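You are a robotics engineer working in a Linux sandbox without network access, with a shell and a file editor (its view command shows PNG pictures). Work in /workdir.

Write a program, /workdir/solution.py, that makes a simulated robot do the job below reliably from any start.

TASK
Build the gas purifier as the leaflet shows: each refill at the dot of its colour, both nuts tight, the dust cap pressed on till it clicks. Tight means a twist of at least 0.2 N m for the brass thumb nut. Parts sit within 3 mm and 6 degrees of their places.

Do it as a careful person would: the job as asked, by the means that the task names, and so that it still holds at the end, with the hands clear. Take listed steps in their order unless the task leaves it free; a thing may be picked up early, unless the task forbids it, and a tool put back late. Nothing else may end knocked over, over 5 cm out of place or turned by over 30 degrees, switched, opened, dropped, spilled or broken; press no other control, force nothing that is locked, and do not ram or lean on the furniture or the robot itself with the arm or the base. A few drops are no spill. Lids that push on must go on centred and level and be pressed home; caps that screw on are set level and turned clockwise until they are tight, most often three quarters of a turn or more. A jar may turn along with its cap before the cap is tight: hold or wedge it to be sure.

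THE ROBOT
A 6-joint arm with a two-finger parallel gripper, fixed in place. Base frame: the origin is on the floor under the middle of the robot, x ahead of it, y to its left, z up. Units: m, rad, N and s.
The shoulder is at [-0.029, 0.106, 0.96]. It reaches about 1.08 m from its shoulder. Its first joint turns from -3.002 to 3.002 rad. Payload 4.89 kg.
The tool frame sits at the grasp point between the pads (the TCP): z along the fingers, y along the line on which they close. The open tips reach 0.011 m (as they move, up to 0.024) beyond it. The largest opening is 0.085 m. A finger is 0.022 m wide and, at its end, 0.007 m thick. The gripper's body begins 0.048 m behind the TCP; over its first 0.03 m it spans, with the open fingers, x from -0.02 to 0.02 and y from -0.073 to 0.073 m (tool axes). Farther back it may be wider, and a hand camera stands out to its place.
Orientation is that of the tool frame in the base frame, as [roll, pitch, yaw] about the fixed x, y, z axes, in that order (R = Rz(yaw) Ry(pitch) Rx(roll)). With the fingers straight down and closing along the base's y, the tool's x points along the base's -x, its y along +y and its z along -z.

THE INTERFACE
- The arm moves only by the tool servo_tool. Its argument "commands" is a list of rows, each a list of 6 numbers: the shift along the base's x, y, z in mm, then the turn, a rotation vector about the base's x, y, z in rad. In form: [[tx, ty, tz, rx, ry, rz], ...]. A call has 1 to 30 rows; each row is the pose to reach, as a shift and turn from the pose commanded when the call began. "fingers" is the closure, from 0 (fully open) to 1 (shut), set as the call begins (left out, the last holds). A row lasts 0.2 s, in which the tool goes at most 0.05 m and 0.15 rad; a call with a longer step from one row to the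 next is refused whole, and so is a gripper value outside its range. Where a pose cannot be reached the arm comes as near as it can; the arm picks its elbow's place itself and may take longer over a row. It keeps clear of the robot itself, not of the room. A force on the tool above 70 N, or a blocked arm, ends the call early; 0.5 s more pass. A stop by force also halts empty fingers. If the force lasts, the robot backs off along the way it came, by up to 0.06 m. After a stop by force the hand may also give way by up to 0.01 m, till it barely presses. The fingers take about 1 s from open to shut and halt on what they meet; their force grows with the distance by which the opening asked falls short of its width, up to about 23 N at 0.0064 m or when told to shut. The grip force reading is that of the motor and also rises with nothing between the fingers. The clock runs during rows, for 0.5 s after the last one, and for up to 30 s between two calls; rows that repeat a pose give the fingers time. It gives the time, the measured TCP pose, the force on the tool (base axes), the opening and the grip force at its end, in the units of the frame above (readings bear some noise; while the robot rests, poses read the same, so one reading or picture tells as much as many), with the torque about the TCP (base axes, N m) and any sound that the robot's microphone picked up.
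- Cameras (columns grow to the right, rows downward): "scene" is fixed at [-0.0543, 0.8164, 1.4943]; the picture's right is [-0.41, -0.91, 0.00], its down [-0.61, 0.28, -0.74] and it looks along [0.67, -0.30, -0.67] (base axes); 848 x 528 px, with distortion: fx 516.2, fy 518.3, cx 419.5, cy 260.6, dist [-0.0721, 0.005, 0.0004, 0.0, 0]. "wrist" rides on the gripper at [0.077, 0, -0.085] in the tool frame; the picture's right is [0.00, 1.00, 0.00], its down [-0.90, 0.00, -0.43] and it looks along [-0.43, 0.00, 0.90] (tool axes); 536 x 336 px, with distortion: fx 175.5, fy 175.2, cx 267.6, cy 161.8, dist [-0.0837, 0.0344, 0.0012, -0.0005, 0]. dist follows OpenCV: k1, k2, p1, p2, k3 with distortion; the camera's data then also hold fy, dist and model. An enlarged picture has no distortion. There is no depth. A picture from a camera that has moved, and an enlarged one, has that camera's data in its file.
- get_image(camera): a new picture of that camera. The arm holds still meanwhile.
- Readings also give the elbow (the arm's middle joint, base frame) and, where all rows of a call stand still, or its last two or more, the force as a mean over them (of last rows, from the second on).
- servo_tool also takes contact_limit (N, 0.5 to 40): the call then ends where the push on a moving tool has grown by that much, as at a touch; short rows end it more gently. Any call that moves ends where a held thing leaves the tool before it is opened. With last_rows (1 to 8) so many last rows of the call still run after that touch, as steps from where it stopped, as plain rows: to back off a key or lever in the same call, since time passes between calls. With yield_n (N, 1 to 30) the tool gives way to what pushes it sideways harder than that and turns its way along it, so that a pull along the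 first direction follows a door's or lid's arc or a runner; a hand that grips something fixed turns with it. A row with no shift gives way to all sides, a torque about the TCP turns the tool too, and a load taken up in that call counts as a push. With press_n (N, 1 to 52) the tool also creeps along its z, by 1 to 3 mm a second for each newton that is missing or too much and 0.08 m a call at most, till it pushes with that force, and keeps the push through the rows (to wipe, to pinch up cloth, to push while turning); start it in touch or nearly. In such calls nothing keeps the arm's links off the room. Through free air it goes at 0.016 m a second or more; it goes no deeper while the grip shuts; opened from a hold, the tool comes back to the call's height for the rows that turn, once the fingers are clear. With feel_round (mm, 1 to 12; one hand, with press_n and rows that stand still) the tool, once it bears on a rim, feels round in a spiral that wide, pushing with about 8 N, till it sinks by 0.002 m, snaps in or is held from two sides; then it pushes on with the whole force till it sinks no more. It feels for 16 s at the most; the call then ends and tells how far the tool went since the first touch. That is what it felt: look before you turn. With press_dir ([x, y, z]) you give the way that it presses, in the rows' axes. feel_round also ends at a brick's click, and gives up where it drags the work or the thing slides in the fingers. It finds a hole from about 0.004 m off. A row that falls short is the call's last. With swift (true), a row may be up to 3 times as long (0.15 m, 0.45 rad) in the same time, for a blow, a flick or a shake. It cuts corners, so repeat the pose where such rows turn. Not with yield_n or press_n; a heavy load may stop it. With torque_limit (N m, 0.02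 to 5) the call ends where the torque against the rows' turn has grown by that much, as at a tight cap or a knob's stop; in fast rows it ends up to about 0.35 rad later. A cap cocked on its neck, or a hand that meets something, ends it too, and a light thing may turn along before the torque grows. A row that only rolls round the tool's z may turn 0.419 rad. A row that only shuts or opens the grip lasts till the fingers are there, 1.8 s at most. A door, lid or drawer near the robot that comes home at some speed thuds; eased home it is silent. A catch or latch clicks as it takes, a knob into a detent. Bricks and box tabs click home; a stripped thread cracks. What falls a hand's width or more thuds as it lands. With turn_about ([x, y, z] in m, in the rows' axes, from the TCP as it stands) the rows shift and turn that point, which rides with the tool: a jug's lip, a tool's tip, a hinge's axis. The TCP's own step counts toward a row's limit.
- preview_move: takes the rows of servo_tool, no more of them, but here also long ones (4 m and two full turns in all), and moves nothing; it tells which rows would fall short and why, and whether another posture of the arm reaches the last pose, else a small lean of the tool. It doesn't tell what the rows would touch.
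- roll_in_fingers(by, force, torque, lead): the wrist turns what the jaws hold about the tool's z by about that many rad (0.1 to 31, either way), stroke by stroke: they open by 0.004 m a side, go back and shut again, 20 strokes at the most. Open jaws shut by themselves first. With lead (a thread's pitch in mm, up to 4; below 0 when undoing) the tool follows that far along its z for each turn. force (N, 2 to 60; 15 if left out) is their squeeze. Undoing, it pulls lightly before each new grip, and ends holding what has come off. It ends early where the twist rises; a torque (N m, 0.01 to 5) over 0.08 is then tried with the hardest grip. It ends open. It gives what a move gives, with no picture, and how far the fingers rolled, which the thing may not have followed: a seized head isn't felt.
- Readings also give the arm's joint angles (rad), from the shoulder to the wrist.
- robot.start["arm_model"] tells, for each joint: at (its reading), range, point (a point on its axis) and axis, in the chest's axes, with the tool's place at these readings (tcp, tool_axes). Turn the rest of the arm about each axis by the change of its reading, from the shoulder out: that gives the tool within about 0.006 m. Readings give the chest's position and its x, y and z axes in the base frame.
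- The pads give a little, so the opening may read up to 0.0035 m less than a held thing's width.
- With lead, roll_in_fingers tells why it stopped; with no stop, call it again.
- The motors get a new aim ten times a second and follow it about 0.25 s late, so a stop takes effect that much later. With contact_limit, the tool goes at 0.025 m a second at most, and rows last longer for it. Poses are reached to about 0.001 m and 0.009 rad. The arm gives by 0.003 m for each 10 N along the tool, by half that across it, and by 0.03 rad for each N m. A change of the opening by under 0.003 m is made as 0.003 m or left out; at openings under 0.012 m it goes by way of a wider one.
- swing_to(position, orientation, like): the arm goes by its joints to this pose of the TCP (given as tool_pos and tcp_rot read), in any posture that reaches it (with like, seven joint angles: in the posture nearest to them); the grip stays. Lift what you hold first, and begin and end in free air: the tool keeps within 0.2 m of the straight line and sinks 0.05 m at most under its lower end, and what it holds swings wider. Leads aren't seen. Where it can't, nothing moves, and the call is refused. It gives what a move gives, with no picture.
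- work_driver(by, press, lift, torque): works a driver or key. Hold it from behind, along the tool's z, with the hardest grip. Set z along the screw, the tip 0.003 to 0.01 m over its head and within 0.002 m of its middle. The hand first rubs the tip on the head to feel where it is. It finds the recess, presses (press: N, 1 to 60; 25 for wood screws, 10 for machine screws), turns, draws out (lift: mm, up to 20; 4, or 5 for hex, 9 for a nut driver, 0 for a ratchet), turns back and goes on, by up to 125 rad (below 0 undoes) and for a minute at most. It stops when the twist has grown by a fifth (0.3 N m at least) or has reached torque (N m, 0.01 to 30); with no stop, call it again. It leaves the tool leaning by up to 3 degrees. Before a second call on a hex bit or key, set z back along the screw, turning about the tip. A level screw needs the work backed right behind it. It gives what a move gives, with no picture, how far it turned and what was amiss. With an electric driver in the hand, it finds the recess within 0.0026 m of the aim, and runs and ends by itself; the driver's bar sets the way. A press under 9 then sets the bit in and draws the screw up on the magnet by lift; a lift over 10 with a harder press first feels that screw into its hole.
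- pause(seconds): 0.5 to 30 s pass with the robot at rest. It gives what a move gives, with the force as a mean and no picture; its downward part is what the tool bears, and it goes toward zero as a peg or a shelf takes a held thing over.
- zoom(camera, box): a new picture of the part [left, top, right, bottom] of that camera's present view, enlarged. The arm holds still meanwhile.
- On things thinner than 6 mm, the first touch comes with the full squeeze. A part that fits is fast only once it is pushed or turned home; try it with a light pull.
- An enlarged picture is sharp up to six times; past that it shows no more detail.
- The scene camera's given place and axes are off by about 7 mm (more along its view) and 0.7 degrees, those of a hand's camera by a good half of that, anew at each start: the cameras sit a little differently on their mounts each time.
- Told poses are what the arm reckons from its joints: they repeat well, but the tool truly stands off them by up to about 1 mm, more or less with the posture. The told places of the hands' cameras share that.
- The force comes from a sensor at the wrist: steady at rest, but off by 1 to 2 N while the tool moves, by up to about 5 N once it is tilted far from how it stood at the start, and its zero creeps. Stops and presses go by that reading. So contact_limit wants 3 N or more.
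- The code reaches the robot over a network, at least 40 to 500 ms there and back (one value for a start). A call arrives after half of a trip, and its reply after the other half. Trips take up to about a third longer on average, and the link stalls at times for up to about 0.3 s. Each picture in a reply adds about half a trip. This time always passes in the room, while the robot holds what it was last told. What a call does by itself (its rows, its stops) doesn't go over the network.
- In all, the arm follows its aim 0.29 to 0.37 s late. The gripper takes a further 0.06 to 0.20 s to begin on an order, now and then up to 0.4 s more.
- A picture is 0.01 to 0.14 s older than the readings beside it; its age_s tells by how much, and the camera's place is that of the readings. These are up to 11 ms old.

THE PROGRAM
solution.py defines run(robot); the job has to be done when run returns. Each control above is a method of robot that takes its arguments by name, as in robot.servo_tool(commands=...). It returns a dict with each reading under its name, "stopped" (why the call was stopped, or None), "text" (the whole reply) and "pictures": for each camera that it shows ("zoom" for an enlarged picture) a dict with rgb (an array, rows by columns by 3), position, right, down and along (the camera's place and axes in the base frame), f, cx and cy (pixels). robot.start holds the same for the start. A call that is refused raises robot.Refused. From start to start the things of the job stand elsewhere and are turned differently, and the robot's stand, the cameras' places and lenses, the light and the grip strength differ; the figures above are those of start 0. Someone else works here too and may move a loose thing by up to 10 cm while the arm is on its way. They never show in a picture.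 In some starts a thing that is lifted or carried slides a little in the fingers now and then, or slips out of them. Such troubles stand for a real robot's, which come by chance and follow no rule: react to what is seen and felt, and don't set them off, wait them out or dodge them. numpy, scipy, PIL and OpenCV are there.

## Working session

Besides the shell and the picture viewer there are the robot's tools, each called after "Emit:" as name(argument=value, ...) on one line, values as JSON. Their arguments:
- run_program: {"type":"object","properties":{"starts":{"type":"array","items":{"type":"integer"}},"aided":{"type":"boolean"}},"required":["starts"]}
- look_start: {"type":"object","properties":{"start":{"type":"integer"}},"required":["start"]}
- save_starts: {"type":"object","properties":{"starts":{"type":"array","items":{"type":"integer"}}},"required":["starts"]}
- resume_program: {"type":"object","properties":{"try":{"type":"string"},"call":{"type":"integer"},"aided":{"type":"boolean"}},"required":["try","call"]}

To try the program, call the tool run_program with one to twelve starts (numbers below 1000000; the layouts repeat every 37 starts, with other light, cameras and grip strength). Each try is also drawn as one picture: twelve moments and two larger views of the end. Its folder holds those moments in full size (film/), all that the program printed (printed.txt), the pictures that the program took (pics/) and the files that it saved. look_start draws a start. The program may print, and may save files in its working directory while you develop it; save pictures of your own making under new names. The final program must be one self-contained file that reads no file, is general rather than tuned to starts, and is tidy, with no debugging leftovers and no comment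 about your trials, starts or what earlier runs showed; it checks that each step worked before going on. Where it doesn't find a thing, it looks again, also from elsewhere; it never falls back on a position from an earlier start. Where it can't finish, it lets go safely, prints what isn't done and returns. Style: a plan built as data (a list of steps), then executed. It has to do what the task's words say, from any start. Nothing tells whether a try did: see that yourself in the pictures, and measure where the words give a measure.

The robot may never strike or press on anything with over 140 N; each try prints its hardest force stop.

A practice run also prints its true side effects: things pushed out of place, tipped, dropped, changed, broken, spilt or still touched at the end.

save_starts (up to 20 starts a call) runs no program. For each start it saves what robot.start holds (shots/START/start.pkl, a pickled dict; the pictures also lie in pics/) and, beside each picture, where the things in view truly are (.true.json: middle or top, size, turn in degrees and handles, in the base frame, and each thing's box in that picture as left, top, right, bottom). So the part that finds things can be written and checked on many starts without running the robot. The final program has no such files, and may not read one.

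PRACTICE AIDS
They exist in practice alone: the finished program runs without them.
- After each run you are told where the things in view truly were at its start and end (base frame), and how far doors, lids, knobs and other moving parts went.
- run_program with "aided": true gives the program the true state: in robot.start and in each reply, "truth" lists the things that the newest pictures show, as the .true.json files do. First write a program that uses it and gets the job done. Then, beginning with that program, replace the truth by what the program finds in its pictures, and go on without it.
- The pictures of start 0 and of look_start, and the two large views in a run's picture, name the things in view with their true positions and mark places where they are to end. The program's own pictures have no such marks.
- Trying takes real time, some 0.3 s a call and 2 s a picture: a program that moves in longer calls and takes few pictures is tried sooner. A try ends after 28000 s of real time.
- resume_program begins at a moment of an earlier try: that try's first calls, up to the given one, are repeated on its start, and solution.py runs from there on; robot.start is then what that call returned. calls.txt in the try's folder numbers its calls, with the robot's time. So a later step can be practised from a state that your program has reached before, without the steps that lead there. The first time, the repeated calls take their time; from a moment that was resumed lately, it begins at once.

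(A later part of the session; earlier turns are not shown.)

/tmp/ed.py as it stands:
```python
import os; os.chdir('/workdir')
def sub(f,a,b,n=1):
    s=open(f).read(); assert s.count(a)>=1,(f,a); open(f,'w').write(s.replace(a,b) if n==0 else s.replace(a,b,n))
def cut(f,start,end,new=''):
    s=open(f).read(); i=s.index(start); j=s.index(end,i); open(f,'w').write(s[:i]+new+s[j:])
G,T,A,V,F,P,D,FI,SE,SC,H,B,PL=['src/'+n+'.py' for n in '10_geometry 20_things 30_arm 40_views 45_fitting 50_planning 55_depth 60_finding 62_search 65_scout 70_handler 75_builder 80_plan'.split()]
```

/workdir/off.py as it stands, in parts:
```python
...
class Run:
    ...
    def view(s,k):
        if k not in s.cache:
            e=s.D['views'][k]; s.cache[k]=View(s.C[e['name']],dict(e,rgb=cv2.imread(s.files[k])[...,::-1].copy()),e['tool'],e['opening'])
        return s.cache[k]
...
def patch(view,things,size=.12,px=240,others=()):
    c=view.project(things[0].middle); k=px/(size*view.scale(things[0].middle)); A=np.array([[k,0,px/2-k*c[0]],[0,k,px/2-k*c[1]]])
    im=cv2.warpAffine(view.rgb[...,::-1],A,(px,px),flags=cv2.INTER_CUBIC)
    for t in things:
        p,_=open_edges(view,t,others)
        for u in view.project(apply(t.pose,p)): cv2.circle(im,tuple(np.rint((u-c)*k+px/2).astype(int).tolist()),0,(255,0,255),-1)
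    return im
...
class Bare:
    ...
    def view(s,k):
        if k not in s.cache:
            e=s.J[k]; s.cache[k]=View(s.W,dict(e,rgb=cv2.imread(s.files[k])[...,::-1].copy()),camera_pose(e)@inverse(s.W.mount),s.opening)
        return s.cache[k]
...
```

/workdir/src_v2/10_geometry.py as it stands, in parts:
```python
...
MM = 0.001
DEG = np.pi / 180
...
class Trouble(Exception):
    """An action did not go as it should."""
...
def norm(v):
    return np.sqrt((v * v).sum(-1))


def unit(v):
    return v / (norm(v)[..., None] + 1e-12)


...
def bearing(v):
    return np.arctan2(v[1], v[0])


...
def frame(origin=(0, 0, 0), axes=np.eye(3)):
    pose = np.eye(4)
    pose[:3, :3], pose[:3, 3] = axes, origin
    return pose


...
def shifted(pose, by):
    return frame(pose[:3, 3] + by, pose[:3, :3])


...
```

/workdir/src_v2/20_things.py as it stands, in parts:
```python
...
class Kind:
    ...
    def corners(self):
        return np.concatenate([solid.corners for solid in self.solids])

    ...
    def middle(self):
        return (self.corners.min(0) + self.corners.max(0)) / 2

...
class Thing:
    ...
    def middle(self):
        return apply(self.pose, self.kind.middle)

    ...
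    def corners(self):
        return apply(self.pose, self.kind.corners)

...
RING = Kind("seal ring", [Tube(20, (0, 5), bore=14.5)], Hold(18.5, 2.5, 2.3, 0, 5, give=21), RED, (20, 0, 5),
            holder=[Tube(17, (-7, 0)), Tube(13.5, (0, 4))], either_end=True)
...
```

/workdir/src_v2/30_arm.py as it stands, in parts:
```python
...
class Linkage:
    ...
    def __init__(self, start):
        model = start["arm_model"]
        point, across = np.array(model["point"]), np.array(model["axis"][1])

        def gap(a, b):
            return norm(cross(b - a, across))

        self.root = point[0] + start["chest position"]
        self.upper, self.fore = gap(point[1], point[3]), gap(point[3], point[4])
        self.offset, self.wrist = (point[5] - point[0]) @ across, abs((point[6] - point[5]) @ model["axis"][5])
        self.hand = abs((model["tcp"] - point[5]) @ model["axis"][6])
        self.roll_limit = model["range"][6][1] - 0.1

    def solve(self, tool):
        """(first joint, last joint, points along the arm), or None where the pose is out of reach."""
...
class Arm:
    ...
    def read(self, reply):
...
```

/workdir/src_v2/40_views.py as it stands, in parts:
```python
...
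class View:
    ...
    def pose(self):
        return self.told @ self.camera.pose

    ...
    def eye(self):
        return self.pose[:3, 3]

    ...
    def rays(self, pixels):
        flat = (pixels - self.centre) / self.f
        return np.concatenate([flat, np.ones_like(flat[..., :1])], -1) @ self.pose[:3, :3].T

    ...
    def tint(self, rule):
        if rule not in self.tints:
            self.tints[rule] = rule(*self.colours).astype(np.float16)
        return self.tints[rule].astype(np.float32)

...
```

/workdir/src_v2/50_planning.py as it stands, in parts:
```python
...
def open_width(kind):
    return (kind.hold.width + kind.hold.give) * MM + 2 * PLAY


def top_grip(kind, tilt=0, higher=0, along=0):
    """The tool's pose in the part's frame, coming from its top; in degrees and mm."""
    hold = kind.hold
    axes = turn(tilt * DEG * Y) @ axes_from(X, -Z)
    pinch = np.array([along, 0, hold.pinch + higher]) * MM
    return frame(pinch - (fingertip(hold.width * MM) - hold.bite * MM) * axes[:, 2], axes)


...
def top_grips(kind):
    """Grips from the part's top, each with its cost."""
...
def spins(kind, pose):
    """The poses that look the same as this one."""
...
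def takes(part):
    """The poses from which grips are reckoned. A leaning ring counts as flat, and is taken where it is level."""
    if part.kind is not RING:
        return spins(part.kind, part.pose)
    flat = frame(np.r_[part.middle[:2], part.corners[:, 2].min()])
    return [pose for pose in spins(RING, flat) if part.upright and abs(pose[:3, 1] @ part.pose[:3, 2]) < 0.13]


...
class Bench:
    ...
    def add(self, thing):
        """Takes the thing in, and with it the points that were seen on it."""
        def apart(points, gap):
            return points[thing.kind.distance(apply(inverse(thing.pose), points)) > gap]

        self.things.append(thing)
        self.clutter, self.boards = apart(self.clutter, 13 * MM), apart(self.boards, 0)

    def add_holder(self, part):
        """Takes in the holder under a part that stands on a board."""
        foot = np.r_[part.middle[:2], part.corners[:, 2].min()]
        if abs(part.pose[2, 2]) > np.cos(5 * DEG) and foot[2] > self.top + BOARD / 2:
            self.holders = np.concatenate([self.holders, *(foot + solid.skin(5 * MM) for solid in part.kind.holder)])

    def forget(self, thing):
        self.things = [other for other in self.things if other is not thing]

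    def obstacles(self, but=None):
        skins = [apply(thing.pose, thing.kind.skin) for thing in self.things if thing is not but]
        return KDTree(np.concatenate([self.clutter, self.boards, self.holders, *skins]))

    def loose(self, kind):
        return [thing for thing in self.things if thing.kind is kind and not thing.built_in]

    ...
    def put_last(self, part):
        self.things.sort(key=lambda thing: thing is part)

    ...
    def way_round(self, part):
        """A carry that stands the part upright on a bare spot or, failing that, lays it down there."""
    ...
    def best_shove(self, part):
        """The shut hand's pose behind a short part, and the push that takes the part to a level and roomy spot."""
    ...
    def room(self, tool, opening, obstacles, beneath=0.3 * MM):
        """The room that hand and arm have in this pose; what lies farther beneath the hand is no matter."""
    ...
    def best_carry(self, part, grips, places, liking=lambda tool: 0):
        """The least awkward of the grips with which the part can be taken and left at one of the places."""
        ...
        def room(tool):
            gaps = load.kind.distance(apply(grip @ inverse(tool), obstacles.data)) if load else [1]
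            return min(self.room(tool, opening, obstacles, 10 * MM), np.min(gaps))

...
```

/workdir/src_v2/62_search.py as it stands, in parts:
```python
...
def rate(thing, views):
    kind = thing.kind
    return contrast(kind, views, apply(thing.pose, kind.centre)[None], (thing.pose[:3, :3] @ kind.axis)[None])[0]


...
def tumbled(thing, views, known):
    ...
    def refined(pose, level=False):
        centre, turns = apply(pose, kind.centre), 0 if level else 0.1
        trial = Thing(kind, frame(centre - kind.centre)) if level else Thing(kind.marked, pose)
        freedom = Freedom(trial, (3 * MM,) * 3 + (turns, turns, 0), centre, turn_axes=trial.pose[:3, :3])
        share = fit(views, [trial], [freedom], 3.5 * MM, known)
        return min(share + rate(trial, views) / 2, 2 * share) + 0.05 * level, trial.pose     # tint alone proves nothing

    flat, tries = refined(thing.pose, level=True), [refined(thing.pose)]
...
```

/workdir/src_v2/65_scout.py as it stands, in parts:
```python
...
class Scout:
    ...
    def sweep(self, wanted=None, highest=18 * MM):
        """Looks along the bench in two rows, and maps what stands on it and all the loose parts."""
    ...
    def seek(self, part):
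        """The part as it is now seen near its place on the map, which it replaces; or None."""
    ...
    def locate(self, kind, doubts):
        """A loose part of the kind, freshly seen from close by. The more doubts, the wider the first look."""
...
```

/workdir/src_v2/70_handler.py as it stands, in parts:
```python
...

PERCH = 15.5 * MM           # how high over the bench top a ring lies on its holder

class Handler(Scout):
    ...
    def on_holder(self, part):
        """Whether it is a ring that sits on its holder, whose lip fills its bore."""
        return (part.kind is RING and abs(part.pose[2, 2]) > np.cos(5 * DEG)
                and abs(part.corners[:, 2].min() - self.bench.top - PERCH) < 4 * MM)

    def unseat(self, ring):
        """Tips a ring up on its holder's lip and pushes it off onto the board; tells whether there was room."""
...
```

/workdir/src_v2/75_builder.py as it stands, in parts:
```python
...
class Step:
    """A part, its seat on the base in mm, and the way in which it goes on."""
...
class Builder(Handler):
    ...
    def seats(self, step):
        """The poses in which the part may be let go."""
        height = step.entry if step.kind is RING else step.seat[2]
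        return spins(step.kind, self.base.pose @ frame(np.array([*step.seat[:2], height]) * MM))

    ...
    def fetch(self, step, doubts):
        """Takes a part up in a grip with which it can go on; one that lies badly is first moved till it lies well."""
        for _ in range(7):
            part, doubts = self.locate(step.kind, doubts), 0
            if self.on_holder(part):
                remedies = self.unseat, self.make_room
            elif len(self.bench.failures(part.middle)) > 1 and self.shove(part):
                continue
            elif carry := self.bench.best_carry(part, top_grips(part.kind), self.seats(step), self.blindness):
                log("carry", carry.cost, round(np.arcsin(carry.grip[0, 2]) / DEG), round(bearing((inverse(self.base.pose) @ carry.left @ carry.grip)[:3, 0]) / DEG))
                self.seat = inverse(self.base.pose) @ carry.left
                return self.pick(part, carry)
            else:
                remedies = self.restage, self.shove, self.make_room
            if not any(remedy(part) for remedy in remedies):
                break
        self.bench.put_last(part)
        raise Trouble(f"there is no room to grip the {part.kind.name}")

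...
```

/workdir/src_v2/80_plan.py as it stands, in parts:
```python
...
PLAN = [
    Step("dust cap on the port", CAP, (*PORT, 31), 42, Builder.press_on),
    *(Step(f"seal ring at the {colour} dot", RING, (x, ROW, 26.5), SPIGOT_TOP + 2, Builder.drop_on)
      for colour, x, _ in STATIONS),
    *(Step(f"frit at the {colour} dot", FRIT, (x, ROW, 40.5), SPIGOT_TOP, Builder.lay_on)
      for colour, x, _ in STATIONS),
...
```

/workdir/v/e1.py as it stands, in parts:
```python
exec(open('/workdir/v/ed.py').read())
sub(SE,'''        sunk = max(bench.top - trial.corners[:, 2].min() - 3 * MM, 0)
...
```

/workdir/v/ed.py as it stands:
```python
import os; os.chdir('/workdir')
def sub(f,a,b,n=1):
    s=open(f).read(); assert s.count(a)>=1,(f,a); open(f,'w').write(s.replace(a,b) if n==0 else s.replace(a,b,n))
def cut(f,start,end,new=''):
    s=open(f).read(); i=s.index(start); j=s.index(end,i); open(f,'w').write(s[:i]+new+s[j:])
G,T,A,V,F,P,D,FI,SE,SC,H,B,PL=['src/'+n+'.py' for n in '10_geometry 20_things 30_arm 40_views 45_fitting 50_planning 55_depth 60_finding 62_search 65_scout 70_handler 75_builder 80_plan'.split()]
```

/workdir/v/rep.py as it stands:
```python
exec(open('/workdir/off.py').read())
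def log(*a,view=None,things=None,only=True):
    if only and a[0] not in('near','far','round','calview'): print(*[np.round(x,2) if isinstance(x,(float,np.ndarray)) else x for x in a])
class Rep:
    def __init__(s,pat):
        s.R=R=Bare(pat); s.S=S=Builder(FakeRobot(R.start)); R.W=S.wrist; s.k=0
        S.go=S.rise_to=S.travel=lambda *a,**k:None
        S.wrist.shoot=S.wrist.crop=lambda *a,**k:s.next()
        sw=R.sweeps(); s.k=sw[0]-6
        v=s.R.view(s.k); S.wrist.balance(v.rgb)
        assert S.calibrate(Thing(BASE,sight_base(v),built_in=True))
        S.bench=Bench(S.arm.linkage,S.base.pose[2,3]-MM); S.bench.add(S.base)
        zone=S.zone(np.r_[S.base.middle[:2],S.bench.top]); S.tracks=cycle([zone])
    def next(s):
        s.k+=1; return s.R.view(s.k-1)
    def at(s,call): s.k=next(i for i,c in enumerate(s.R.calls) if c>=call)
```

```bash
cd /workdir && cat > v/t.py <<'EOF'
exec(open('/workdir/v/rep.py').read())
P=Rep('059_start108'); S=P.S; R=P.R
B=S.bench
quiet=log; log=lambda *a,**k:None
S.sweep(); log=quiet
B.things=[t for t in B.things if t.kind is not RING or norm(t.middle[:2]-[.219,.735])<.02]
for xy in ((.272,.681),(.325,.628)): B.add_holder(Thing(RING,frame(np.r_[xy,B.top+PERCH+.001])))
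ring=B.loose(RING)[0]; B.add_holder(ring)
ring.pose=shifted(ring.pose,np.array([.239,.707,.765])-ring.middle)
step=Step('',RING,(60,34,26.5),60,None)
import pickle
for call in (241,256,296,335):
    P.at(call); t0=time.time()
    ring=S.seek(B.loose(RING)[0])
    print(call,ring.middle,ring.upright,np.arccos(abs(ring.pose[2,2]))/DEG,(ring.corners[:,2].min()-B.top)/MM,S.on_holder(ring),time.time()-t0)
    obs=B.obstacles(ring)
    for g,c in top_grips(RING):
        print(' grip',c,[(round(bearing(p[:3,1])/DEG),round(B.room(p@g,open_width(RING),obs)/MM,1)) for p in takes(ring)])
    print(' all',[(round(bearing(p[:3,1])/DEG),round(B.room(p@top_grip(RING),open_width(RING),obs)/MM,1)) for p in spins(RING,frame(np.r_[ring.middle[:2],ring.corners[:,2].min()]))[:18]])
    print(' shove',B.best_shove(ring), ring.pose[:3,2])
mont_=np.hstack([patch(R.view(k),[ring],.16,420) for k in (P.k-3,P.k-2,P.k-1)]); cv2.imwrite('v/a.png',mont_)
EOF
timeout 300 python3 v/t.py; grep -n "RING = " -A8 src/20_things.py; grep -n "def upright" -B2 -A6 src/*.py
```

```text
first True
cal 1.0 751.33 [-2.41  3.46  6.52] [3.01 5.36 6.33]
spot seal ring [(np.float64(1.6), array([238., 706., 765.]), 12)]
tumbled 1.01 [237.84 705.68 764.67]
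seek seal ring 1.01 [-1.16 -1.32 -0.33] 11.84 0.0
241 [0.23784312 0.7056751  0.76467388] True 0.0 11.842541344138091 True 10.190201997756958
 grip 0.0 [(90, np.float32(-2.0)), (100, np.float32(-2.0)), (110, np.float32(-2.0)), (120, np.float32(-2.0)), (130, np.float32(-2.0)), (140, np.float32(-2.0)), (150, -1000.0), (160, -1000.0), (170, np.float32(-1.8)), (180, np.float32(-0.7)), (-170, np.float32(2.3)), (-160, np.float32(7.0)), (-150, np.float32(11.6)), (-140, np.float32(14.3)), (-130, np.float32(9.7)), (-120, np.float32(4.9)), (-110, np.float32(0.8)), (-100, np.float32(-1.0)), (-90, np.float32(-2.0)), (-80, np.float32(-2.0)), (-70, np.float32(-2.0)), (-60, np.float32(-2.0)), (-50, np.float32(-2.0)), (-40, np.float32(-2.0)), (-30, np.float32(-2.0)), (-20, np.float32(-2.0)), (-10, np.float32(-1.8)), (0, np.float32(-0.7)), (10, np.float32(2.3)), (20, np.float32(7.0)), (30, np.float32(11.6)), (40, np.float32(14.3)), (50, np.float32(9.7)), (60, np.float32(4.9)), (70, np.float32(0.8)), (80, np.float32(-1.0)), (-90, -1000.0), (-100, -1000.0), (-110, -1000.0), (-120, -1000.0), (-130, -1000.0), (-140, -1000.0), (-150, -1000.0), (-160, -1000.0), (-170, -1000.0), (-180, -1000.0), (170, -1000.0), (160, -1000.0), (150, -1000.0), (140, -1000.0), (130, -1000.0), (120, -1000.0), (110, -1000.0), (100, -1000.0), (90, -1000.0), (80, -1000.0), (70, -1000.0), (60, -1000.0), (50, -1000.0), (40, -1000.0), (30, -1000.0), (20, -1000.0), (10, -1000.0), (0, -1000.0), (-10, -1000.0), (-20, -1000.0), (-30, -1000.0), (-40, -1000.0), (-50, -1000.0), (-60, -1000.0), (-70, -1000.0), (-80, -1000.0)]
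 grip 4.2 [(90, np.float32(-2.0)), (100, np.float32(-2.0)), (110, np.float32(-2.0)), (120, np.float32(-2.0)), (130, np.float32(-2.0)), (140, np.float32(-2.0)), (150, -1000.0), (160, -1000.0), (170, np.float32(-1.7)), (180, np.float32(1.1)), (-170, np.float32(5.7)), (-160, np.float32(10.7)), (-150, np.float32(15.2)), (-140, np.float32(14.3)), (-130, np.float32(9.7)), (-120, np.float32(4.9)), (-110, np.float32(1.0)), (-100, np.float32(-0.9)), (-90, np.float32(-2.0)), (-80, np.float32(-2.0)), (-70, np.float32(-2.0)), (-60, np.float32(-2.0)), (-50, np.float32(-2.0)), (-40, np.float32(-2.0)), (-30, np.float32(-2.0)), (-20, np.float32(-2.0)), (-10, np.float32(-1.7)), (0, np.float32(1.1)), (10, np.float32(5.7)), (20, np.float32(10.7)), (30, np.float32(15.2)), (40, np.float32(14.3)), (50, np.float32(9.7)), (60, np.float32(4.9)), (70, np.float32(1.0)), (80, np.float32(-0.9)), (-90, -1000.0), (-100, -1000.0), (-110, -1000.0), (-120, -1000.0), (-130, -1000.0), (-140, -1000.0), (-150, -1000.0), (-160, -1000.0), (-170, -1000.0), (-180, -1000.0), (170, -1000.0), (160, -1000.0), (150, -1000.0), (140, -1000.0), (130, -1000.0), (120, -1000.0), (110, -1000.0), (100, -1000.0), (90, -1000.0), (80, -1000.0), (70, -1000.0), (60, -1000.0), (50, -1000.0), (40, -1000.0), (30, -1000.0), (20, -1000.0), (10, -1000.0), (0, -1000.0), (-10, -1000.0), (-20, -1000.0), (-30, -1000.0), (-40, -1000.0), (-50, -1000.0), (-60, -1000.0), (-70, -1000.0), (-80, -1000.0)]
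 all [(90, np.float32(-2.0)), (100, np.float32(-2.0)), (110, np.float32(-2.0)), (120, np.float32(-2.0)), (130, np.float32(-2.0)), (140, np.float32(-2.0)), (150, -1000.0), (160, -1000.0), (170, np.float32(-1.8)), (180, np.float32(-0.7)), (-170, np.float32(2.3)), (-160, np.float32(7.0)), (-150, np.float32(11.6)), (-140, np.float32(14.3)), (-130, np.float32(9.7)), (-120, np.float32(4.9)), (-110, np.float32(0.8)), (-100, np.float32(-1.0))]
shove 8.78607
 shove (array([[-0.70710678,  0.70710678, -0.        ,  0.21242811],
       [ 0.70710678,  0.70710678, -0.        ,  0.68026009],
       [ 0.        , -0.        , -1.        ,  0.78818682],
       [ 0.        ,  0.        ,  0.        ,  1.        ]]), array([0.02969848, 0.02969848, 0.        ])) [0. 0. 1.]
spot seal ring [(np.float64(1.61), array([238., 706., 765.]), 12)]
tumbled 1.02 [237.69 705.64 764.97]
seek seal ring 1.02 [-0.15 -0.04  0.3 ] 8.05 12.1
256 [0.23769197 0.70564    0.76497477] True 12.095483157215202 8.048039245645343 False 10.198096752166748
 grip 0.0 [(180, np.float32(-2.0)), (-170, np.float32(2.3)), (-160, np.float32(7.0)), (-150, np.float32(11.6)), (-140, np.float32(14.2)), (-130, np.float32(9.5)), (-120, np.float32(4.8)), (-110, np.float32(0.5)), (0, np.float32(-2.0)), (10, np.float32(2.3)), (20, np.float32(7.0)), (30, np.float32(11.6)), (40, np.float32(14.2)), (50, np.float32(9.5)), (60, np.float32(4.8)), (70, np.float32(0.5)), (-110, -1000.0), (-120, -1000.0), (-130, -1000.0), (-140, -1000.0), (-150, -1000.0), (-160, -1000.0), (-170, -1000.0), (-180, -1000.0), (70, -1000.0), (60, -1000.0), (50, -1000.0), (40, -1000.0), (30, -1000.0), (20, -1000.0), (10, -1000.0), (0, -1000.0)]
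 grip 4.2 [(180, np.float32(-2.0)), (-170, np.float32(2.3)), (-160, np.float32(7.0)), (-150, np.float32(11.6)), (-140, np.float32(14.2)), (-130, np.float32(9.5)), (-120, np.float32(4.8)), (-110, np.float32(0.5)), (0, np.float32(-2.0)), (10, np.float32(2.3)), (20, np.float32(7.0)), (30, np.float32(11.6)), (40, np.float32(14.2)), (50, np.float32(9.5)), (60, np.float32(4.8)), (70, np.float32(0.5)), (-110, -1000.0), (-120, -1000.0), (-130, -1000.0), (-140, -1000.0), (-150, -1000.0), (-160, -1000.0), (-170, -1000.0), (-180, -1000.0), (70, -1000.0), (60, -1000.0), (50, -1000.0), (40, -1000.0), (30, -1000.0), (20, -1000.0), (10, -1000.0), (0, -1000.0)]
 all [(90, np.float32(-2.0)), (100, np.float32(-2.2)), (110, np.float32(-2.1)), (120, np.float32(-2.0)), (130, np.float32(-2.0)), (140, np.float32(-2.0)), (150, -1000.0), (160, -1000.0), (170, np.float32(-2.0)), (180, np.float32(-2.0)), (-170, np.float32(2.3)), (-160, np.float32(7.0)), (-150, np.float32(11.6)), (-140, np.float32(14.2)), (-130, np.float32(9.5)), (-120, np.float32(4.8)), (-110, np.float32(0.5)), (-100, np.float32(-2.0))]
shove 8.8425255
 shove (array([[-0.70710678,  0.70710678, -0.        ,  0.21218762],
       [ 0.70710678,  0.70710678, -0.        ,  0.68013565],
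       [ 0.        , -0.        , -1.        ,  0.78792373],
       [ 0.        ,  0.        ,  0.        ,  1.        ]]), array([0.02969848, 0.02969848, 0.        ])) [ 0.11398654 -0.17582577  0.97779976]
spot seal ring [(np.float64(1.65), array([238., 706., 765.]), 12)]
tumbled 1.05 [237.61 706.01 764.89]
seek seal ring 1.05 [-0.08  0.37 -0.08] 7.98 12.11
296 [0.23761088 0.70600738 0.76489393] True 12.10793034661742 7.975126420899148 False 6.740386962890625
 grip 0.0 [(180, np.float32(-2.0)), (-170, np.float32(2.7)), (-160, np.float32(7.3)), (-150, np.float32(12.0)), (-140, np.float32(14.1)), (-130, np.float32(9.4)), (-120, np.float32(4.7)), (-110, np.float32(0.5)), (0, np.float32(-2.0)), (10, np.float32(2.7)), (20, np.float32(7.3)), (30, np.float32(12.0)), (40, np.float32(14.1)), (50, np.float32(9.4)), (60, np.float32(4.7)), (70, np.float32(0.5)), (-110, -1000.0), (-120, -1000.0), (-130, -1000.0), (-140, -1000.0), (-150, -1000.0), (-160, -1000.0), (-170, -1000.0), (-180, -1000.0), (70, -1000.0), (60, -1000.0), (50, -1000.0), (40, -1000.0), (30, -1000.0), (20, -1000.0), (10, -1000.0), (0, -1000.0)]
 grip 4.2 [(180, np.float32(-2.0)), (-170, np.float32(2.7)), (-160, np.float32(7.3)), (-150, np.float32(12.0)), (-140, np.float32(14.1)), (-130, np.float32(9.4)), (-120, np.float32(4.7)), (-110, np.float32(0.5)), (0, np.float32(-2.0)), (10, np.float32(2.7)), (20, np.float32(7.3)), (30, np.float32(12.0)), (40, np.float32(14.1)), (50, np.float32(9.4)), (60, np.float32(4.7)), (70, np.float32(0.5)), (-110, -1000.0), (-120, -1000.0), (-130, -1000.0), (-140, -1000.0), (-150, -1000.0), (-160, -1000.0), (-170, -1000.0), (-180, -1000.0), (70, -1000.0), (60, -1000.0), (50, -1000.0), (40, -1000.0), (30, -1000.0), (20, -1000.0), (10, -1000.0), (0, -1000.0)]
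 all [(90, np.float32(-2.0)), (100, np.float32(-2.5)), (110, np.float32(-2.0)), (120, np.float32(-2.0)), (130, np.float32(-2.2)), (140, np.float32(-2.3)), (150, -1000.0), (160, -1000.0), (170, np.float32(-2.0)), (180, np.float32(-2.0)), (-170, np.float32(2.7)), (-160, np.float32(7.3)), (-150, np.float32(12.0)), (-140, np.float32(14.1)), (-130, np.float32(9.4)), (-120, np.float32(4.7)), (-110, np.float32(0.5)), (-100, np.float32(-2.0))]
shove 9.260589
 shove (array([[-0.70710678,  0.70710678, -0.        ,  0.21215299],
       [ 0.70710678,  0.70710678, -0.        ,  0.68054949],
       [ 0.        , -0.        , -1.        ,  0.78758348],
       [ 0.        ,  0.        ,  0.        ,  1.        ]]), array([0.02969848, 0.02969848, 0.        ])) [ 0.11245792 -0.17705907  0.97775421]
spot seal ring [(np.float64(1.6), array([238., 706., 765.]), 12)]
tumbled 1.01 [237.91 705.57 764.75]
seek seal ring 1.01 [ 0.3  -0.44 -0.14] 7.87 12.04
335 [0.23790681 0.70556808 0.76475232] True 12.042857652273415 7.87452259085919 False 5.3967509269714355
 grip 0.0 [(180, np.float32(-2.0)), (-170, np.float32(2.2)), (-160, np.float32(6.8)), (-150, np.float32(11.5)), (-140, np.float32(14.4)), (-130, np.float32(9.7)), (-120, np.float32(5.0)), (-110, np.float32(0.7)), (0, np.float32(-2.0)), (10, np.float32(2.2)), (20, np.float32(6.8)), (30, np.float32(11.5)), (40, np.float32(14.4)), (50, np.float32(9.7)), (60, np.float32(5.0)), (70, np.float32(0.7)), (-110, -1000.0), (-120, -1000.0), (-130, -1000.0), (-140, -1000.0), (-150, -1000.0), (-160, -1000.0), (-170, -1000.0), (-180, -1000.0), (70, -1000.0), (60, -1000.0), (50, -1000.0), (40, -1000.0), (30, -1000.0), (20, -1000.0), (10, -1000.0), (0, -1000.0)]
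 grip 4.2 [(180, np.float32(-2.0)), (-170, np.float32(2.2)), (-160, np.float32(6.8)), (-150, np.float32(11.5)), (-140, np.float32(14.4)), (-130, np.float32(9.7)), (-120, np.float32(5.0)), (-110, np.float32(0.7)), (0, np.float32(-2.0)), (10, np.float32(2.2)), (20, np.float32(6.8)), (30, np.float32(11.5)), (40, np.float32(14.4)), (50, np.float32(9.7)), (60, np.float32(5.0)), (70, np.float32(0.7)), (-110, -1000.0), (-120, -1000.0), (-130, -1000.0), (-140, -1000.0), (-150, -1000.0), (-160, -1000.0), (-170, -1000.0), (-180, -1000.0), (70, -1000.0), (60, -1000.0), (50, -1000.0), (40, -1000.0), (30, -1000.0), (20, -1000.0), (10, -1000.0), (0, -1000.0)]
 all [(90, np.float32(-2.0)), (100, np.float32(-2.1)), (110, np.float32(-2.1)), (120, np.float32(-2.0)), (130, np.float32(-2.0)), (140, np.float32(-2.0)), (150, -1000.0), (160, -1000.0), (170, np.float32(-2.0)), (180, np.float32(-2.0)), (-170, np.float32(2.2)), (-160, np.float32(6.8)), (-150, np.float32(11.5)), (-140, np.float32(14.4)), (-130, np.float32(9.7)), (-120, np.float32(5.0)), (-110, np.float32(0.7)), (-100, np.float32(-2.0))]
shove 8.622566
 shove (array([[-0.70710678,  0.70710678, -0.        ,  0.21242433],
       [ 0.70710678,  0.70710678, -0.        ,  0.6800856 ],
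       [ 0.        , -0.        , -1.        ,  0.78740318],
       [ 0.        ,  0.        ,  0.        ,  1.        ]]), array([0.02969848, 0.02969848, 0.        ])) [ 0.11396008 -0.17477163  0.97799181]
152:RING = Kind("seal ring", [Tube(20, (0, 5), bore=14.5)], Hold(18.5, 2.5, 2.3, 0, 5, give=21), RED, (20, 0, 5),
153-            holder=[Tube(17, (-7, 0)), Tube(13.5, (0, 4))], either_end=True)
154-FRIT = Kind("frit", [Tube(12.4, (0, 9), bore=4.2)], Hold(24.5, 5, 3.5, 5, 9), BRONZE, (12.4, 0, 9),
155-            drawn=[Tube(12.4, (0.8, 8.2), bore=4.2)], holder=[Tube(7, (-6, 0)), Tube(3, (0, 5))], either_end=True)
156-REFILLS = [Kind(f"{colour} refill", [Tube(12, (0, 69)), Tube(10, (69, 72))], Hold(24, 58, 12, 15, 72),
157-                tint, (12, 14, 72), 14,
158-                drawn=[Tube(12, (0, 14)), Tube(12, (14, 68.7))], marks=[rim(0, 0, 72, 10), rim(0, 0, 0, 4.6)])
159-           for colour, tint in (("blue", BLUE), ("green", GREEN), ("black", black_tint))]
160-SLEEVE = Kind("sleeve", [Tube(18, (0, 102.5), bore=15)], Hold(35.5, 88, 12, 15, 102, 28), glass_tint, (18, 0, 102.5),
src/20_things.py-125-
src/20_things.py-126-    @property
src/20_things.py:127:    def upright(self):
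src/20_things.py-128-        return (abs(self.pose[2, 2]) if self.kind.either_end else self.pose[2, 2]) > 0.85
src/20_things.py-129-
src/20_things.py-130-    def near_line(self, other, eye):
src/20_things.py-131-        ray = unit(other.middle - eye)
src/20_things.py-132-        return norm(cross(self.middle - eye, ray)) < self.kind.extent + other.kind.extent
src/20_things.py-133-
```

View /workdir/v/a.png

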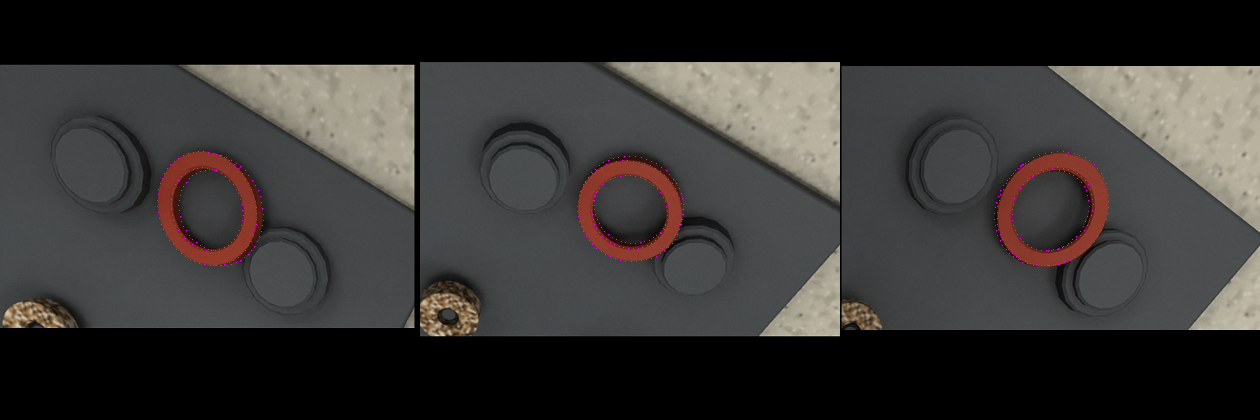

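```bash
cd /workdir && cat > v/t.py <<'EOF'
exec(open('/workdir/v/rep.py').read())
P=Rep('059_start108'); S=P.S; R=P.R
B=S.bench
quiet=log; log=lambda *a,**k:None
S.sweep(); log=quiet
B.things=[t for t in B.things if t.kind is not RING or norm(t.middle[:2]-[.219,.735])<.02]
for xy in ((.272,.681),(.325,.628)): B.add_holder(Thing(RING,frame(np.r_[xy,B.top+PERCH+.001])))
ring=B.loose(RING)[0]; B.add_holder(ring)
ring.pose=shifted(ring.pose,np.array([.239,.707,.765])-ring.middle)
step=Step('',RING,(60,34,26.5),60,None)
step=PLAN[3]
class Hov(Exception): pass
def hov(*a): raise Hov()
S.hover=hov
for call in (241,256,296):
    P.at(call); t0=time.time()
    ring=S.seek(B.loose(RING)[0])
    print(call,S.on_holder(ring),len(B.holders))
    print(' carry before',bool(B.best_carry(ring,top_grips(RING),S.seats(step),S.blindness)))
    if S.on_holder(ring):
        try: print(' unseat',S.unseat(ring))
        except Hov: print(' unseat would go')
    obs=B.obstacles(ring)
    print(' all',[(round(bearing(p[:3,1])/DEG),round(float(B.room(p@top_grip(RING),open_width(RING),obs))/MM,1)) for p in spins(RING,frame(np.r_[ring.middle[:2],ring.corners[:,2].min()]))[9:18]])
    print(' carry',bool(B.best_carry(ring,top_grips(RING),S.seats(step),S.blindness)),'round',bool(B.way_round(ring)),'shove',bool(B.best_shove(ring)))
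EOF
timeout 300 python3 v/t.py & 
cat > v/t2.py <<'EOF'
import glob,re
for d in sorted(glob.glob('runs/05[1-8]_*')+glob.glob('runs/04[5-9]_*')):
    import pickle,os
    if not os.path.exists(d+'/log.pkl'): continue
    D=pickle.load(open(d+'/log.pkl','rb'))
    out=[]
    for e in D['log']:
        if e['tag']=='seek' and e.get('things') and e['things'][0][0]=='seal ring':
            import numpy as np
            p=e['things'][0][1]; base=[x for x in D['log'] if x['tag']=='cal']
            top=(base[-1]['things'][0][1][2,3]-.001) if base else .7503
            out.append((round((p[2,3]+.0025*p[2,2]-top)*1000,1),round(np.degrees(np.arccos(min(abs(p[2,2]),1))))))
    if out: print(d[5:],' '.join(f'{a}/{b}' for a,b in out))
EOF
timeout 100 python3 v/t2.py; wait
```

```text
045_start15 18.2/0 9.9/0 9.6/0
045_start16 18.2/0 13.7/12 16.6/18 16.1/19 15.8/16 16.1/17 15.9/17 15.9/18 15.4/17 15.8/17 15.5/17 15.8/17 15.6/17 15.9/18 15.5/17 16.3/18
045_start6 17.6/0 14.0/12
045_start7 17.7/0 13.3/12 16.2/18 10.0/0
047_start14 17.7/0 10.2/0 18.0/0 9.9/0 8.0/18 17.8/0 18.1/0 14.6/13 8.0/18 7.7/20 8.2/18 8.0/19 7.7/18
047_start22 18.0/0 14.2/13 18.3/0 14.3/12 17.9/0 14.1/12
047_start24 17.7/0 14.1/11 17.8/0 14.0/13 17.6/0 13.4/16
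047_start4 17.8/0 9.9/0 18.0/0 14.0/12 17.3/0 14.3/15
048_start12 17.8/0 14.8/11 18.0/0 13.6/12 18.3/0 14.5/12 36.1/23 20.1/31 19.9/31 20.2/33 20.5/32 18.7/28 10.4/0 10.0/0 10.1/0 9.8/0 9.7/0 9.9/0 9.8/0
048_start7 18.0/0 13.3/11 9.8/0 17.9/0 14.0/12 1.8/0 17.8/0 14.3/13 1.9/0
049_start1 18.4/0 14.6/13 18.4/0 14.7/12 18.3/0 14.4/12
049_start11 17.5/0 14.0/12 17.8/0 13.7/12 17.4/0 13.5/12
049_start14 18.0/0 13.6/10 18.2/0 13.8/12 17.7/0 10.1/0
049_start24 17.8/0 14.3/13 18.2/0 14.4/12 18.4/0 14.2/14
051_start10 17.9/0 14.2/13 17.7/0 14.1/12 18.4/0 13.8/12
051_start3 17.8/0 10.4/0 17.9/0 13.9/12 17.7/0 14.4/12
051_start6 18.1/0 10.1/0 18.1/0 14.0/12 18.6/0 14.2/12
051_start9 18.1/0 13.9/11 17.8/0 13.7/12 18.1/0 13.6/11
052_start13 18.3/0 9.9/0 18.1/0 14.7/13 17.8/0 14.0/12
052_start17 18.7/0 13.9/12 18.7/0 14.7/13 18.0/0 14.0/13
052_start20 18.2/0 14.6/11 18.4/0 13.7/14 18.3/0 10.0/0
052_start21 18.2/0 14.5/11 18.3/0 10.1/0 18.1/0 14.5/12
053_start23 17.6/2 13.4/12 17.4/0 13.9/13 17.8/2 14.1/12
053_start25 18.4/0 13.8/12 17.9/2 13.8/12 18.6/0 14.2/12
053_start27 18.0/0 14.0/11 18.0/0 13.9/12 18.3/0 14.5/12
053_start29 18.2/0 14.3/13 18.3/3 10.1/3 18.6/0 14.3/13
054_start12 17.6/0 14.2/13 17.8/0 14.0/11 17.3/0 13.9/10
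054_start31 18.3/0 13.9/11 18.8/0 14.6/13 17.9/0 14.5/12
054_start32 18.6/0 10.5/0 18.3/0 14.7/13 18.0/0 14.0/13
054_start33 17.7/0 13.5/13 17.4/0 13.4/12 17.7/0 13.7/11
first True
cal 1.0 751.33 [-2.41  3.46  6.52] [3.01 5.36 6.33]
spot seal ring [(np.float64(1.6), array([238., 706., 765.]), 12)]
tumbled 1.01 [237.84 705.68 764.67]
seek seal ring 1.01 [-1.16 -1.32 -0.33] 11.84 0.0
241 True 375
 carry before True
 unseat would go
 all [(180, -0.7), (-170, 2.3), (-160, 7.0), (-150, 11.5), (-140, 11.6), (-130, 9.7), (-120, 4.9), (-110, 0.8), (-100, -1.0)]
shove inf
 carry True round True shove False
spot seal ring [(np.float64(1.61), array([238., 706., 765.]), 12)]
tumbled 1.02 [237.69 705.64 764.97]
seek seal ring 1.02 [-0.15 -0.04  0.3 ] 8.05 12.1
256 False 500
 carry before True
 all [(180, -2.0), (-170, 2.3), (-160, 7.0), (-150, 7.9), (-140, 7.9), (-130, 7.9), (-120, 4.8), (-110, 0.5), (-100, -2.0)]
shove inf
 carry True round True shove False
spot seal ring [(np.float64(1.65), array([238., 706., 765.]), 12)]
tumbled 1.05 [237.61 706.01 764.89]
seek seal ring 1.05 [-0.08  0.37 -0.08] 7.98 12.11
296 False 500
 carry before True
 all [(180, -2.0), (-170, 2.7), (-160, 7.3), (-150, 8.0), (-140, 8.0), (-130, 7.9), (-120, 4.7), (-110, 0.5), (-100, -2.0)]
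shove inf
 carry True round True shove False
```

```bash
cd /workdir && cat > v/t.py <<'EOF'
exec(open('/workdir/v/rep.py').read())
P=Rep('059_start108'); S=P.S; R=P.R
ims=[]
for k in range(len(R.calls)):
    if 100<R.calls[k]<247:
        e=R.J[k]; p=np.array(e['position']); a=np.array(e['along']); c=p+a*(.765-p[2])/a[2]
        print(k,R.calls[k],np.round(p,3),round(e['f']),np.round(c[:2],3))
        im=cv2.resize(R.view(k).rgb[...,::-1],(214,134)).copy(); cv2.putText(im,str(R.calls[k]),(2,14),0,.5,(0,255,255),1); ims.append(im)
while len(ims)%6: ims.append(ims[0]*0)
cv2.imwrite('v/a.png',np.vstack([np.hstack(ims[i:i+6]) for i in range(0,len(ims),6)]))
EOF
timeout 300 python3 v/t.py;  sed -n 185,232p runs/059_start108/calls.txt | tr '\n' ';'
```

```text
first True
cal 1.0 751.33 [-2.41  3.46  6.52] [3.01 5.36 6.33]
33 101 [0.451 0.571 1.051] 906 [0.509 0.695]
34 103 [0.286 0.481 1.051] 1012 [0.402 0.725]
35 106 [0.251 0.666 1.052] 924 [0.31  0.787]
36 108 [0.289 0.601 0.89 ] 870 [0.345 0.622]
37 117 [0.402 0.556 1.05 ] 794 [0.532 0.519]
38 120 [0.431 0.584 0.93 ] 510 [0.507 0.562]
39 125 [0.432 0.584 0.968] 590 [0.525 0.556]
40 126 [0.432 0.584 0.968] 896 [0.525 0.556]
41 128 [0.37  0.63  1.051] 862 [0.411 0.76 ]
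42 131 [0.221 0.519 1.051] 1014 [0.3   0.776]
43 133 [0.16  0.694 1.05 ] 863 [0.201 0.826]
44 135 [0.197 0.668 0.898] 856 [0.259 0.679]
45 146 [0.376 0.593 1.052] 876 [0.419 0.722]
46 149 [0.222 0.485 1.051] 1012 [0.31  0.738]
47 151 [0.167 0.663 1.051] 892 [0.212 0.792]
48 154 [0.318 0.582 0.894] 912 [0.287 0.635]
49 165 [0.404 0.611 1.052] 906 [0.453 0.737]
50 167 [0.249 0.507 1.051] 1010 [0.344 0.759]
51 169 [0.198 0.687 1.051] 908 [0.247 0.815]
52 171 [0.22  0.672 0.89 ] 870 [0.276 0.652]
53 179 [0.46  0.439 1.05 ] 1002 [0.561 0.531]
54 183 [0.489 0.466 0.931] 540 [0.548 0.52 ]
55 187 [0.49  0.466 0.967] 661 [0.561 0.532]
56 188 [0.49  0.466 0.967] 993 [0.561 0.532]
57 203 [0.55  0.442 0.938] 432 [0.546 0.523]
58 204 [0.55  0.442 0.938] 765 [0.546 0.523]
59 207 [0.32  0.692 1.051] 847 [0.352 0.826]
60 209 [0.182 0.568 1.052] 1014 [0.24  0.827]
61 211 [0.107 0.738 1.05 ] 850 [0.135 0.873]
62 213 [0.144 0.72  0.898] 856 [0.206 0.731]
63 224 [0.327 0.655 1.052] 876 [0.36  0.788]
64 226 [0.185 0.534 1.05 ] 1010 [0.247 0.798]
65 228 [0.112 0.706 1.051] 894 [0.145 0.836]
66 231 [0.263 0.634 0.894] 898 [0.232 0.688]
67 241 [0.354 0.673 1.051] 891 [0.392 0.804]
68 243 [0.208 0.555 1.052] 1012 [0.279 0.814]
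69 245 [0.142 0.729 1.051] 892 [0.178 0.861]
185 318.1 s servo_tool;186 319.4 s servo_tool;187 321.7 s servo_tool;188 322.8 s servo_tool;189 324.1 s servo_tool;190 325.4 s servo_tool;191 326.5 s servo_tool;192 329.9 s servo_tool;193 330.0 s zoom;194 331.9 s servo_tool;195 332.0 s zoom;196 333.8 s servo_tool;197 333.9 s zoom;198 346.4 s servo_tool;199 346.5 s zoom;200 347.5 s servo_tool;201 348.8 s servo_tool;202 350.3 s servo_tool;203 352.0 s servo_tool;204 353.3 s servo_tool;205 354.6 s servo_tool;206 355.9 s servo_tool;207 357.0 s servo_tool;208 359.7 s servo_tool;209 359.9 s zoom;210 361.6 s servo_tool;211 361.8 s zoom;212 363.5 s servo_tool;213 363.6 s zoom;214 376.4 s servo_tool;215 377.9 s servo_tool;216 379.3 s servo_tool;217 379.4 s zoom;218 381.2 s servo_tool;219 381.3 s zoom;220 383.1 s servo_tool;221 383.2 s zoom;222 384.7 s servo_tool;223 384.8 s zoom;224 386.6 s servo_tool;225 386.7 s zoom;226 388.5 s servo_tool;227 388.6 s zoom;228 400.0 s servo_tool;229 401.6 s servo_tool;230 403.9 s servo_tool;231 405.0 s servo_tool;232 405.1 s zoom;
```

View /workdir/v/a.png

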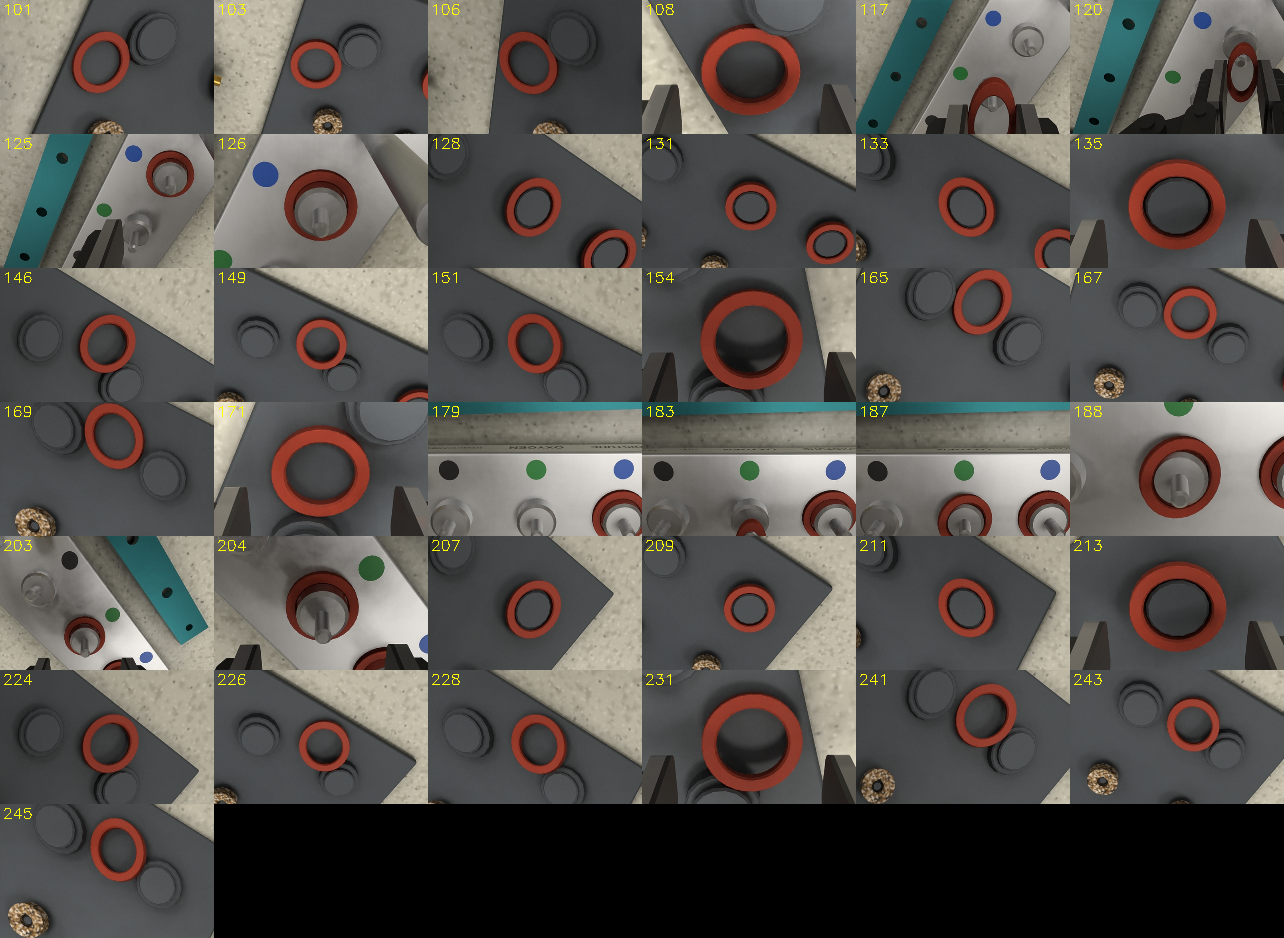

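```bash
cd /workdir && cat > v/e.py <<'EOF'
exec(open('/workdir/v/ed.py').read())
sub(SE,"""        return min(share + rate(trial, views) / 2, 2 * share) + 0.05 * level, trial.pose     # tint alone proves nothing
""","""        most = share * (2 if kind is RING else 1)       # tint alone proves nothing; a ring's edges are soft, though
        return share + min(rate(trial, views) / 2, most) + 0.05 * level, trial.pose
""")
sub(H,"""PERCH = 15.5 * MM           # how high over the bench top a ring lies on its holder""","""PERCH = 18.2 * MM           # how high over the bench top a ring's middle is on its holder""")
sub(H,"""                and abs(part.corners[:, 2].min() - self.bench.top - PERCH) < 4 * MM)""","""                and abs(part.middle[2] - self.bench.top - PERCH) < 2.3 * MM)""")
sub(P,"""    def forget(self, thing):
""","""    def forget_holders(self, point):
        self.holders = self.holders[norm(self.holders - point) > 70 * MM]

    def forget(self, thing):
""")
sub(B,"""        for _ in range(7):
            part, doubts = self.locate(step.kind, doubts), 0
""","""        for again in range(7):
            part = self.locate(step.kind, 0 if again else doubts)
""")
sub(B,"""        self.bench.put_last(part)
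        raise Trouble(f"there is no room to grip""","""        if doubts > 1:      # the holders may have been moved or mistaken, and the fingers feel their way
            self.bench.forget_holders(part.middle)
        self.bench.put_last(part)
        raise Trouble(f"there is no room to grip""")
EOF
python3 v/e.py; grep -n "PERCH" src/*.py; grep -n "def tumbled" -A24 src/62_search.py
cat > v/t.py <<'EOF'
exec(open('/workdir/v/rep.py').read())
for pat in sys.argv[1:]:
    P=Rep(pat); S=P.S; R=P.R; B=S.bench
    log=lambda *a,**k:None
    J=R.J; k=0
    while k<len(J)-2 and R.calls[k]<340:
        if all(abs(J[k+i]['position'][2]-1.051)<.004 and J[k+i]['f']>700 for i in range(3)):
            vs=[R.view(k+i) for i in range(3)]
            # point the three crops look at
            A=np.zeros((3,3));b=np.zeros(3)
            for v in vs:
                d=unit(v.rays(np.array([v.size])/2.)[0]); M=np.eye(3)-np.outer(d,d); A+=M; b+=M@v.eye
            c=np.linalg.solve(A,b)
            if np.mean([v.tint(RING.tint).mean() for v in vs])>.01:
                B.things=[S.base]; r=Thing(RING,frame(np.r_[c[:2],.765])); B.add(r); P.k=k; t0=time.time()
                t=S.seek(r)
                print(pat,R.calls[k],t and (np.round(t.middle[:2],3),round((t.middle[2]-B.top)/MM,1),round(np.arccos(min(1,abs(t.pose[2,2])))/DEG),S.on_holder(t)),round(time.time()-t0),flush=True)
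            k+=3
        else: k+=1
EOF
(timeout 150 python3 v/t.py 059_start108 > /tmp/a.txt 2>&1 &  timeout 150 python3 v/t.py 059_start106 059_start109 > /tmp/b.txt 2>&1; wait); cat /tmp/a.txt /tmp/b.txt
```

```text
src/70_handler.py:7:PERCH = 18.2 * MM           # how high over the bench top a ring's middle is on its holder
src/70_handler.py:99:                and abs(part.middle[2] - self.bench.top - PERCH) < 2.3 * MM)
206:def tumbled(thing, views, known):
207-    """How sure a short thing is, and the thing in that pose near this one which its edges fit best."""
208-    kind = thing.kind
209-
210-    def refined(pose, level=False):
211-        centre, turns = apply(pose, kind.centre), 0 if level else 0.1
212-        trial = Thing(kind, frame(centre - kind.centre)) if level else Thing(kind.marked, pose)
213-        freedom = Freedom(trial, (3 * MM,) * 3 + (turns, turns, 0), centre, turn_axes=trial.pose[:3, :3])
214-        share = fit(views, [trial], [freedom], 3.5 * MM, known)
215-        most = share * (2 if kind is RING else 1)       # tint alone proves nothing; a ring's edges are soft, though
216-        return share + min(rate(trial, views) / 2, most) + 0.05 * level, trial.pose
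217-
218-    flat, tries = refined(thing.pose, level=True), [refined(thing.pose)]
219-    if flat[0] < max(tries[0][0], 1.15):
220-        tries += map(refined, outlined(kind, views, apply(thing.pose, kind.centre), known)[:16])
221-        for count in 6, 2:
222-            tries = [refined(pose) for _, pose in sorted(tries, key=lambda pair: -pair[0])[:count]]
223-        tries.append(refined(tries[0][1], level=True))
224-    sureness, pose = max(flat, *tries, key=lambda pair: pair[0])
225-    return sureness, Thing(kind, right_way_up(kind, pose, views, known) if kind.telltales else pose)
226-
227-
228-def refitted(thing, views, known):
229-    """The same for a long thing, which may lie the other way round or farther along, or be rolled on an edge."""
230-    kind, pose = thing.kind, thing.pose
first True
cal 1.0 751.33 [-2.41  3.46  6.52] [3.01 5.36 6.33]
059_start108 82 (array([0.324, 0.628]), np.float64(18.3), 0, np.True_) 3
059_start108 101 (array([0.361, 0.628]), np.float64(10.6), 0, np.False_) 1
059_start108 128 (array([0.271, 0.681]), np.float64(18.2), 0, np.True_) 1
059_start108 146 (array([0.279, 0.648]), np.float64(14.9), 0, np.False_) 8
059_start108 165 (array([0.292, 0.647]), np.float64(10.4), 0, np.False_) 0
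059_start108 207 (array([0.219, 0.734]), np.float64(18.0), 0, np.True_) 0
059_start108 224 (array([0.223, 0.7  ]), np.float64(14.8), 0, np.False_) 7
059_start108 241 (array([0.238, 0.706]), np.float64(14.3), 0, np.False_) 7
059_start108 256 (array([0.238, 0.706]), np.float64(14.6), 12, np.False_) 7
059_start108 296 (array([0.238, 0.706]), np.float64(14.5), 12, np.False_) 7
059_start108 335 (array([0.238, 0.706]), np.float64(14.8), 0, np.False_) 7
first True
cal 0.96 750.9 [-3.54 -0.45 -5.54] [-9.2   2.37 -6.16]
059_start106 83 (array([0.332, 0.64 ]), np.float64(17.9), 0, np.True_) 3
059_start106 101 (array([0.363, 0.626]), np.float64(14.2), 14, np.False_) 9
059_start106 145 (array([0.277, 0.691]), np.float64(18.3), 0, np.True_) 0
059_start106 163 (array([0.273, 0.658]), np.float64(14.3), 12, np.False_) 9
059_start106 205 (array([0.222, 0.742]), np.float64(18.5), 0, np.True_) 0
059_start106 222 (array([0.219, 0.709]), np.float64(15.4), 0, np.False_) 9
059_start106 239 (array([0.231, 0.709]), np.float64(14.8), 0, np.False_) 9
059_start106 254 (array([0.231, 0.709]), np.float64(15.4), 0, np.False_) 7
059_start106 294 (array([0.23, 0.71]), np.float64(13.7), 0, np.False_) 6
059_start109 82 (array([0.358, 0.594]), np.float64(17.7), 0, np.True_) 0
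059_start109 101 (array([0.39, 0.58]), np.float64(14.3), 12, np.False_) 8
059_start109 147 (array([0.305, 0.647]), np.float64(18.3), 0, np.True_) 0
059_start109 164 (array([0.303, 0.612]), np.float64(15.2), 0, np.False_) 6
059_start109 182 (array([0.314, 0.611]), np.float64(10.5), 0, np.False_) 0
059_start109 226 (array([0.252, 0.699]), np.float64(18.2), 0, np.True_) 0
059_start109 243 (array([0.254, 0.665]), np.float64(15.3), 0, np.False_) 5
059_start109 260 (array([0.269, 0.668]), np.float64(10.6), 0, np.False_) 0
059_start109 275 (array([0.269, 0.668]), np.float64(10.5), 0, np.False_) 0
```

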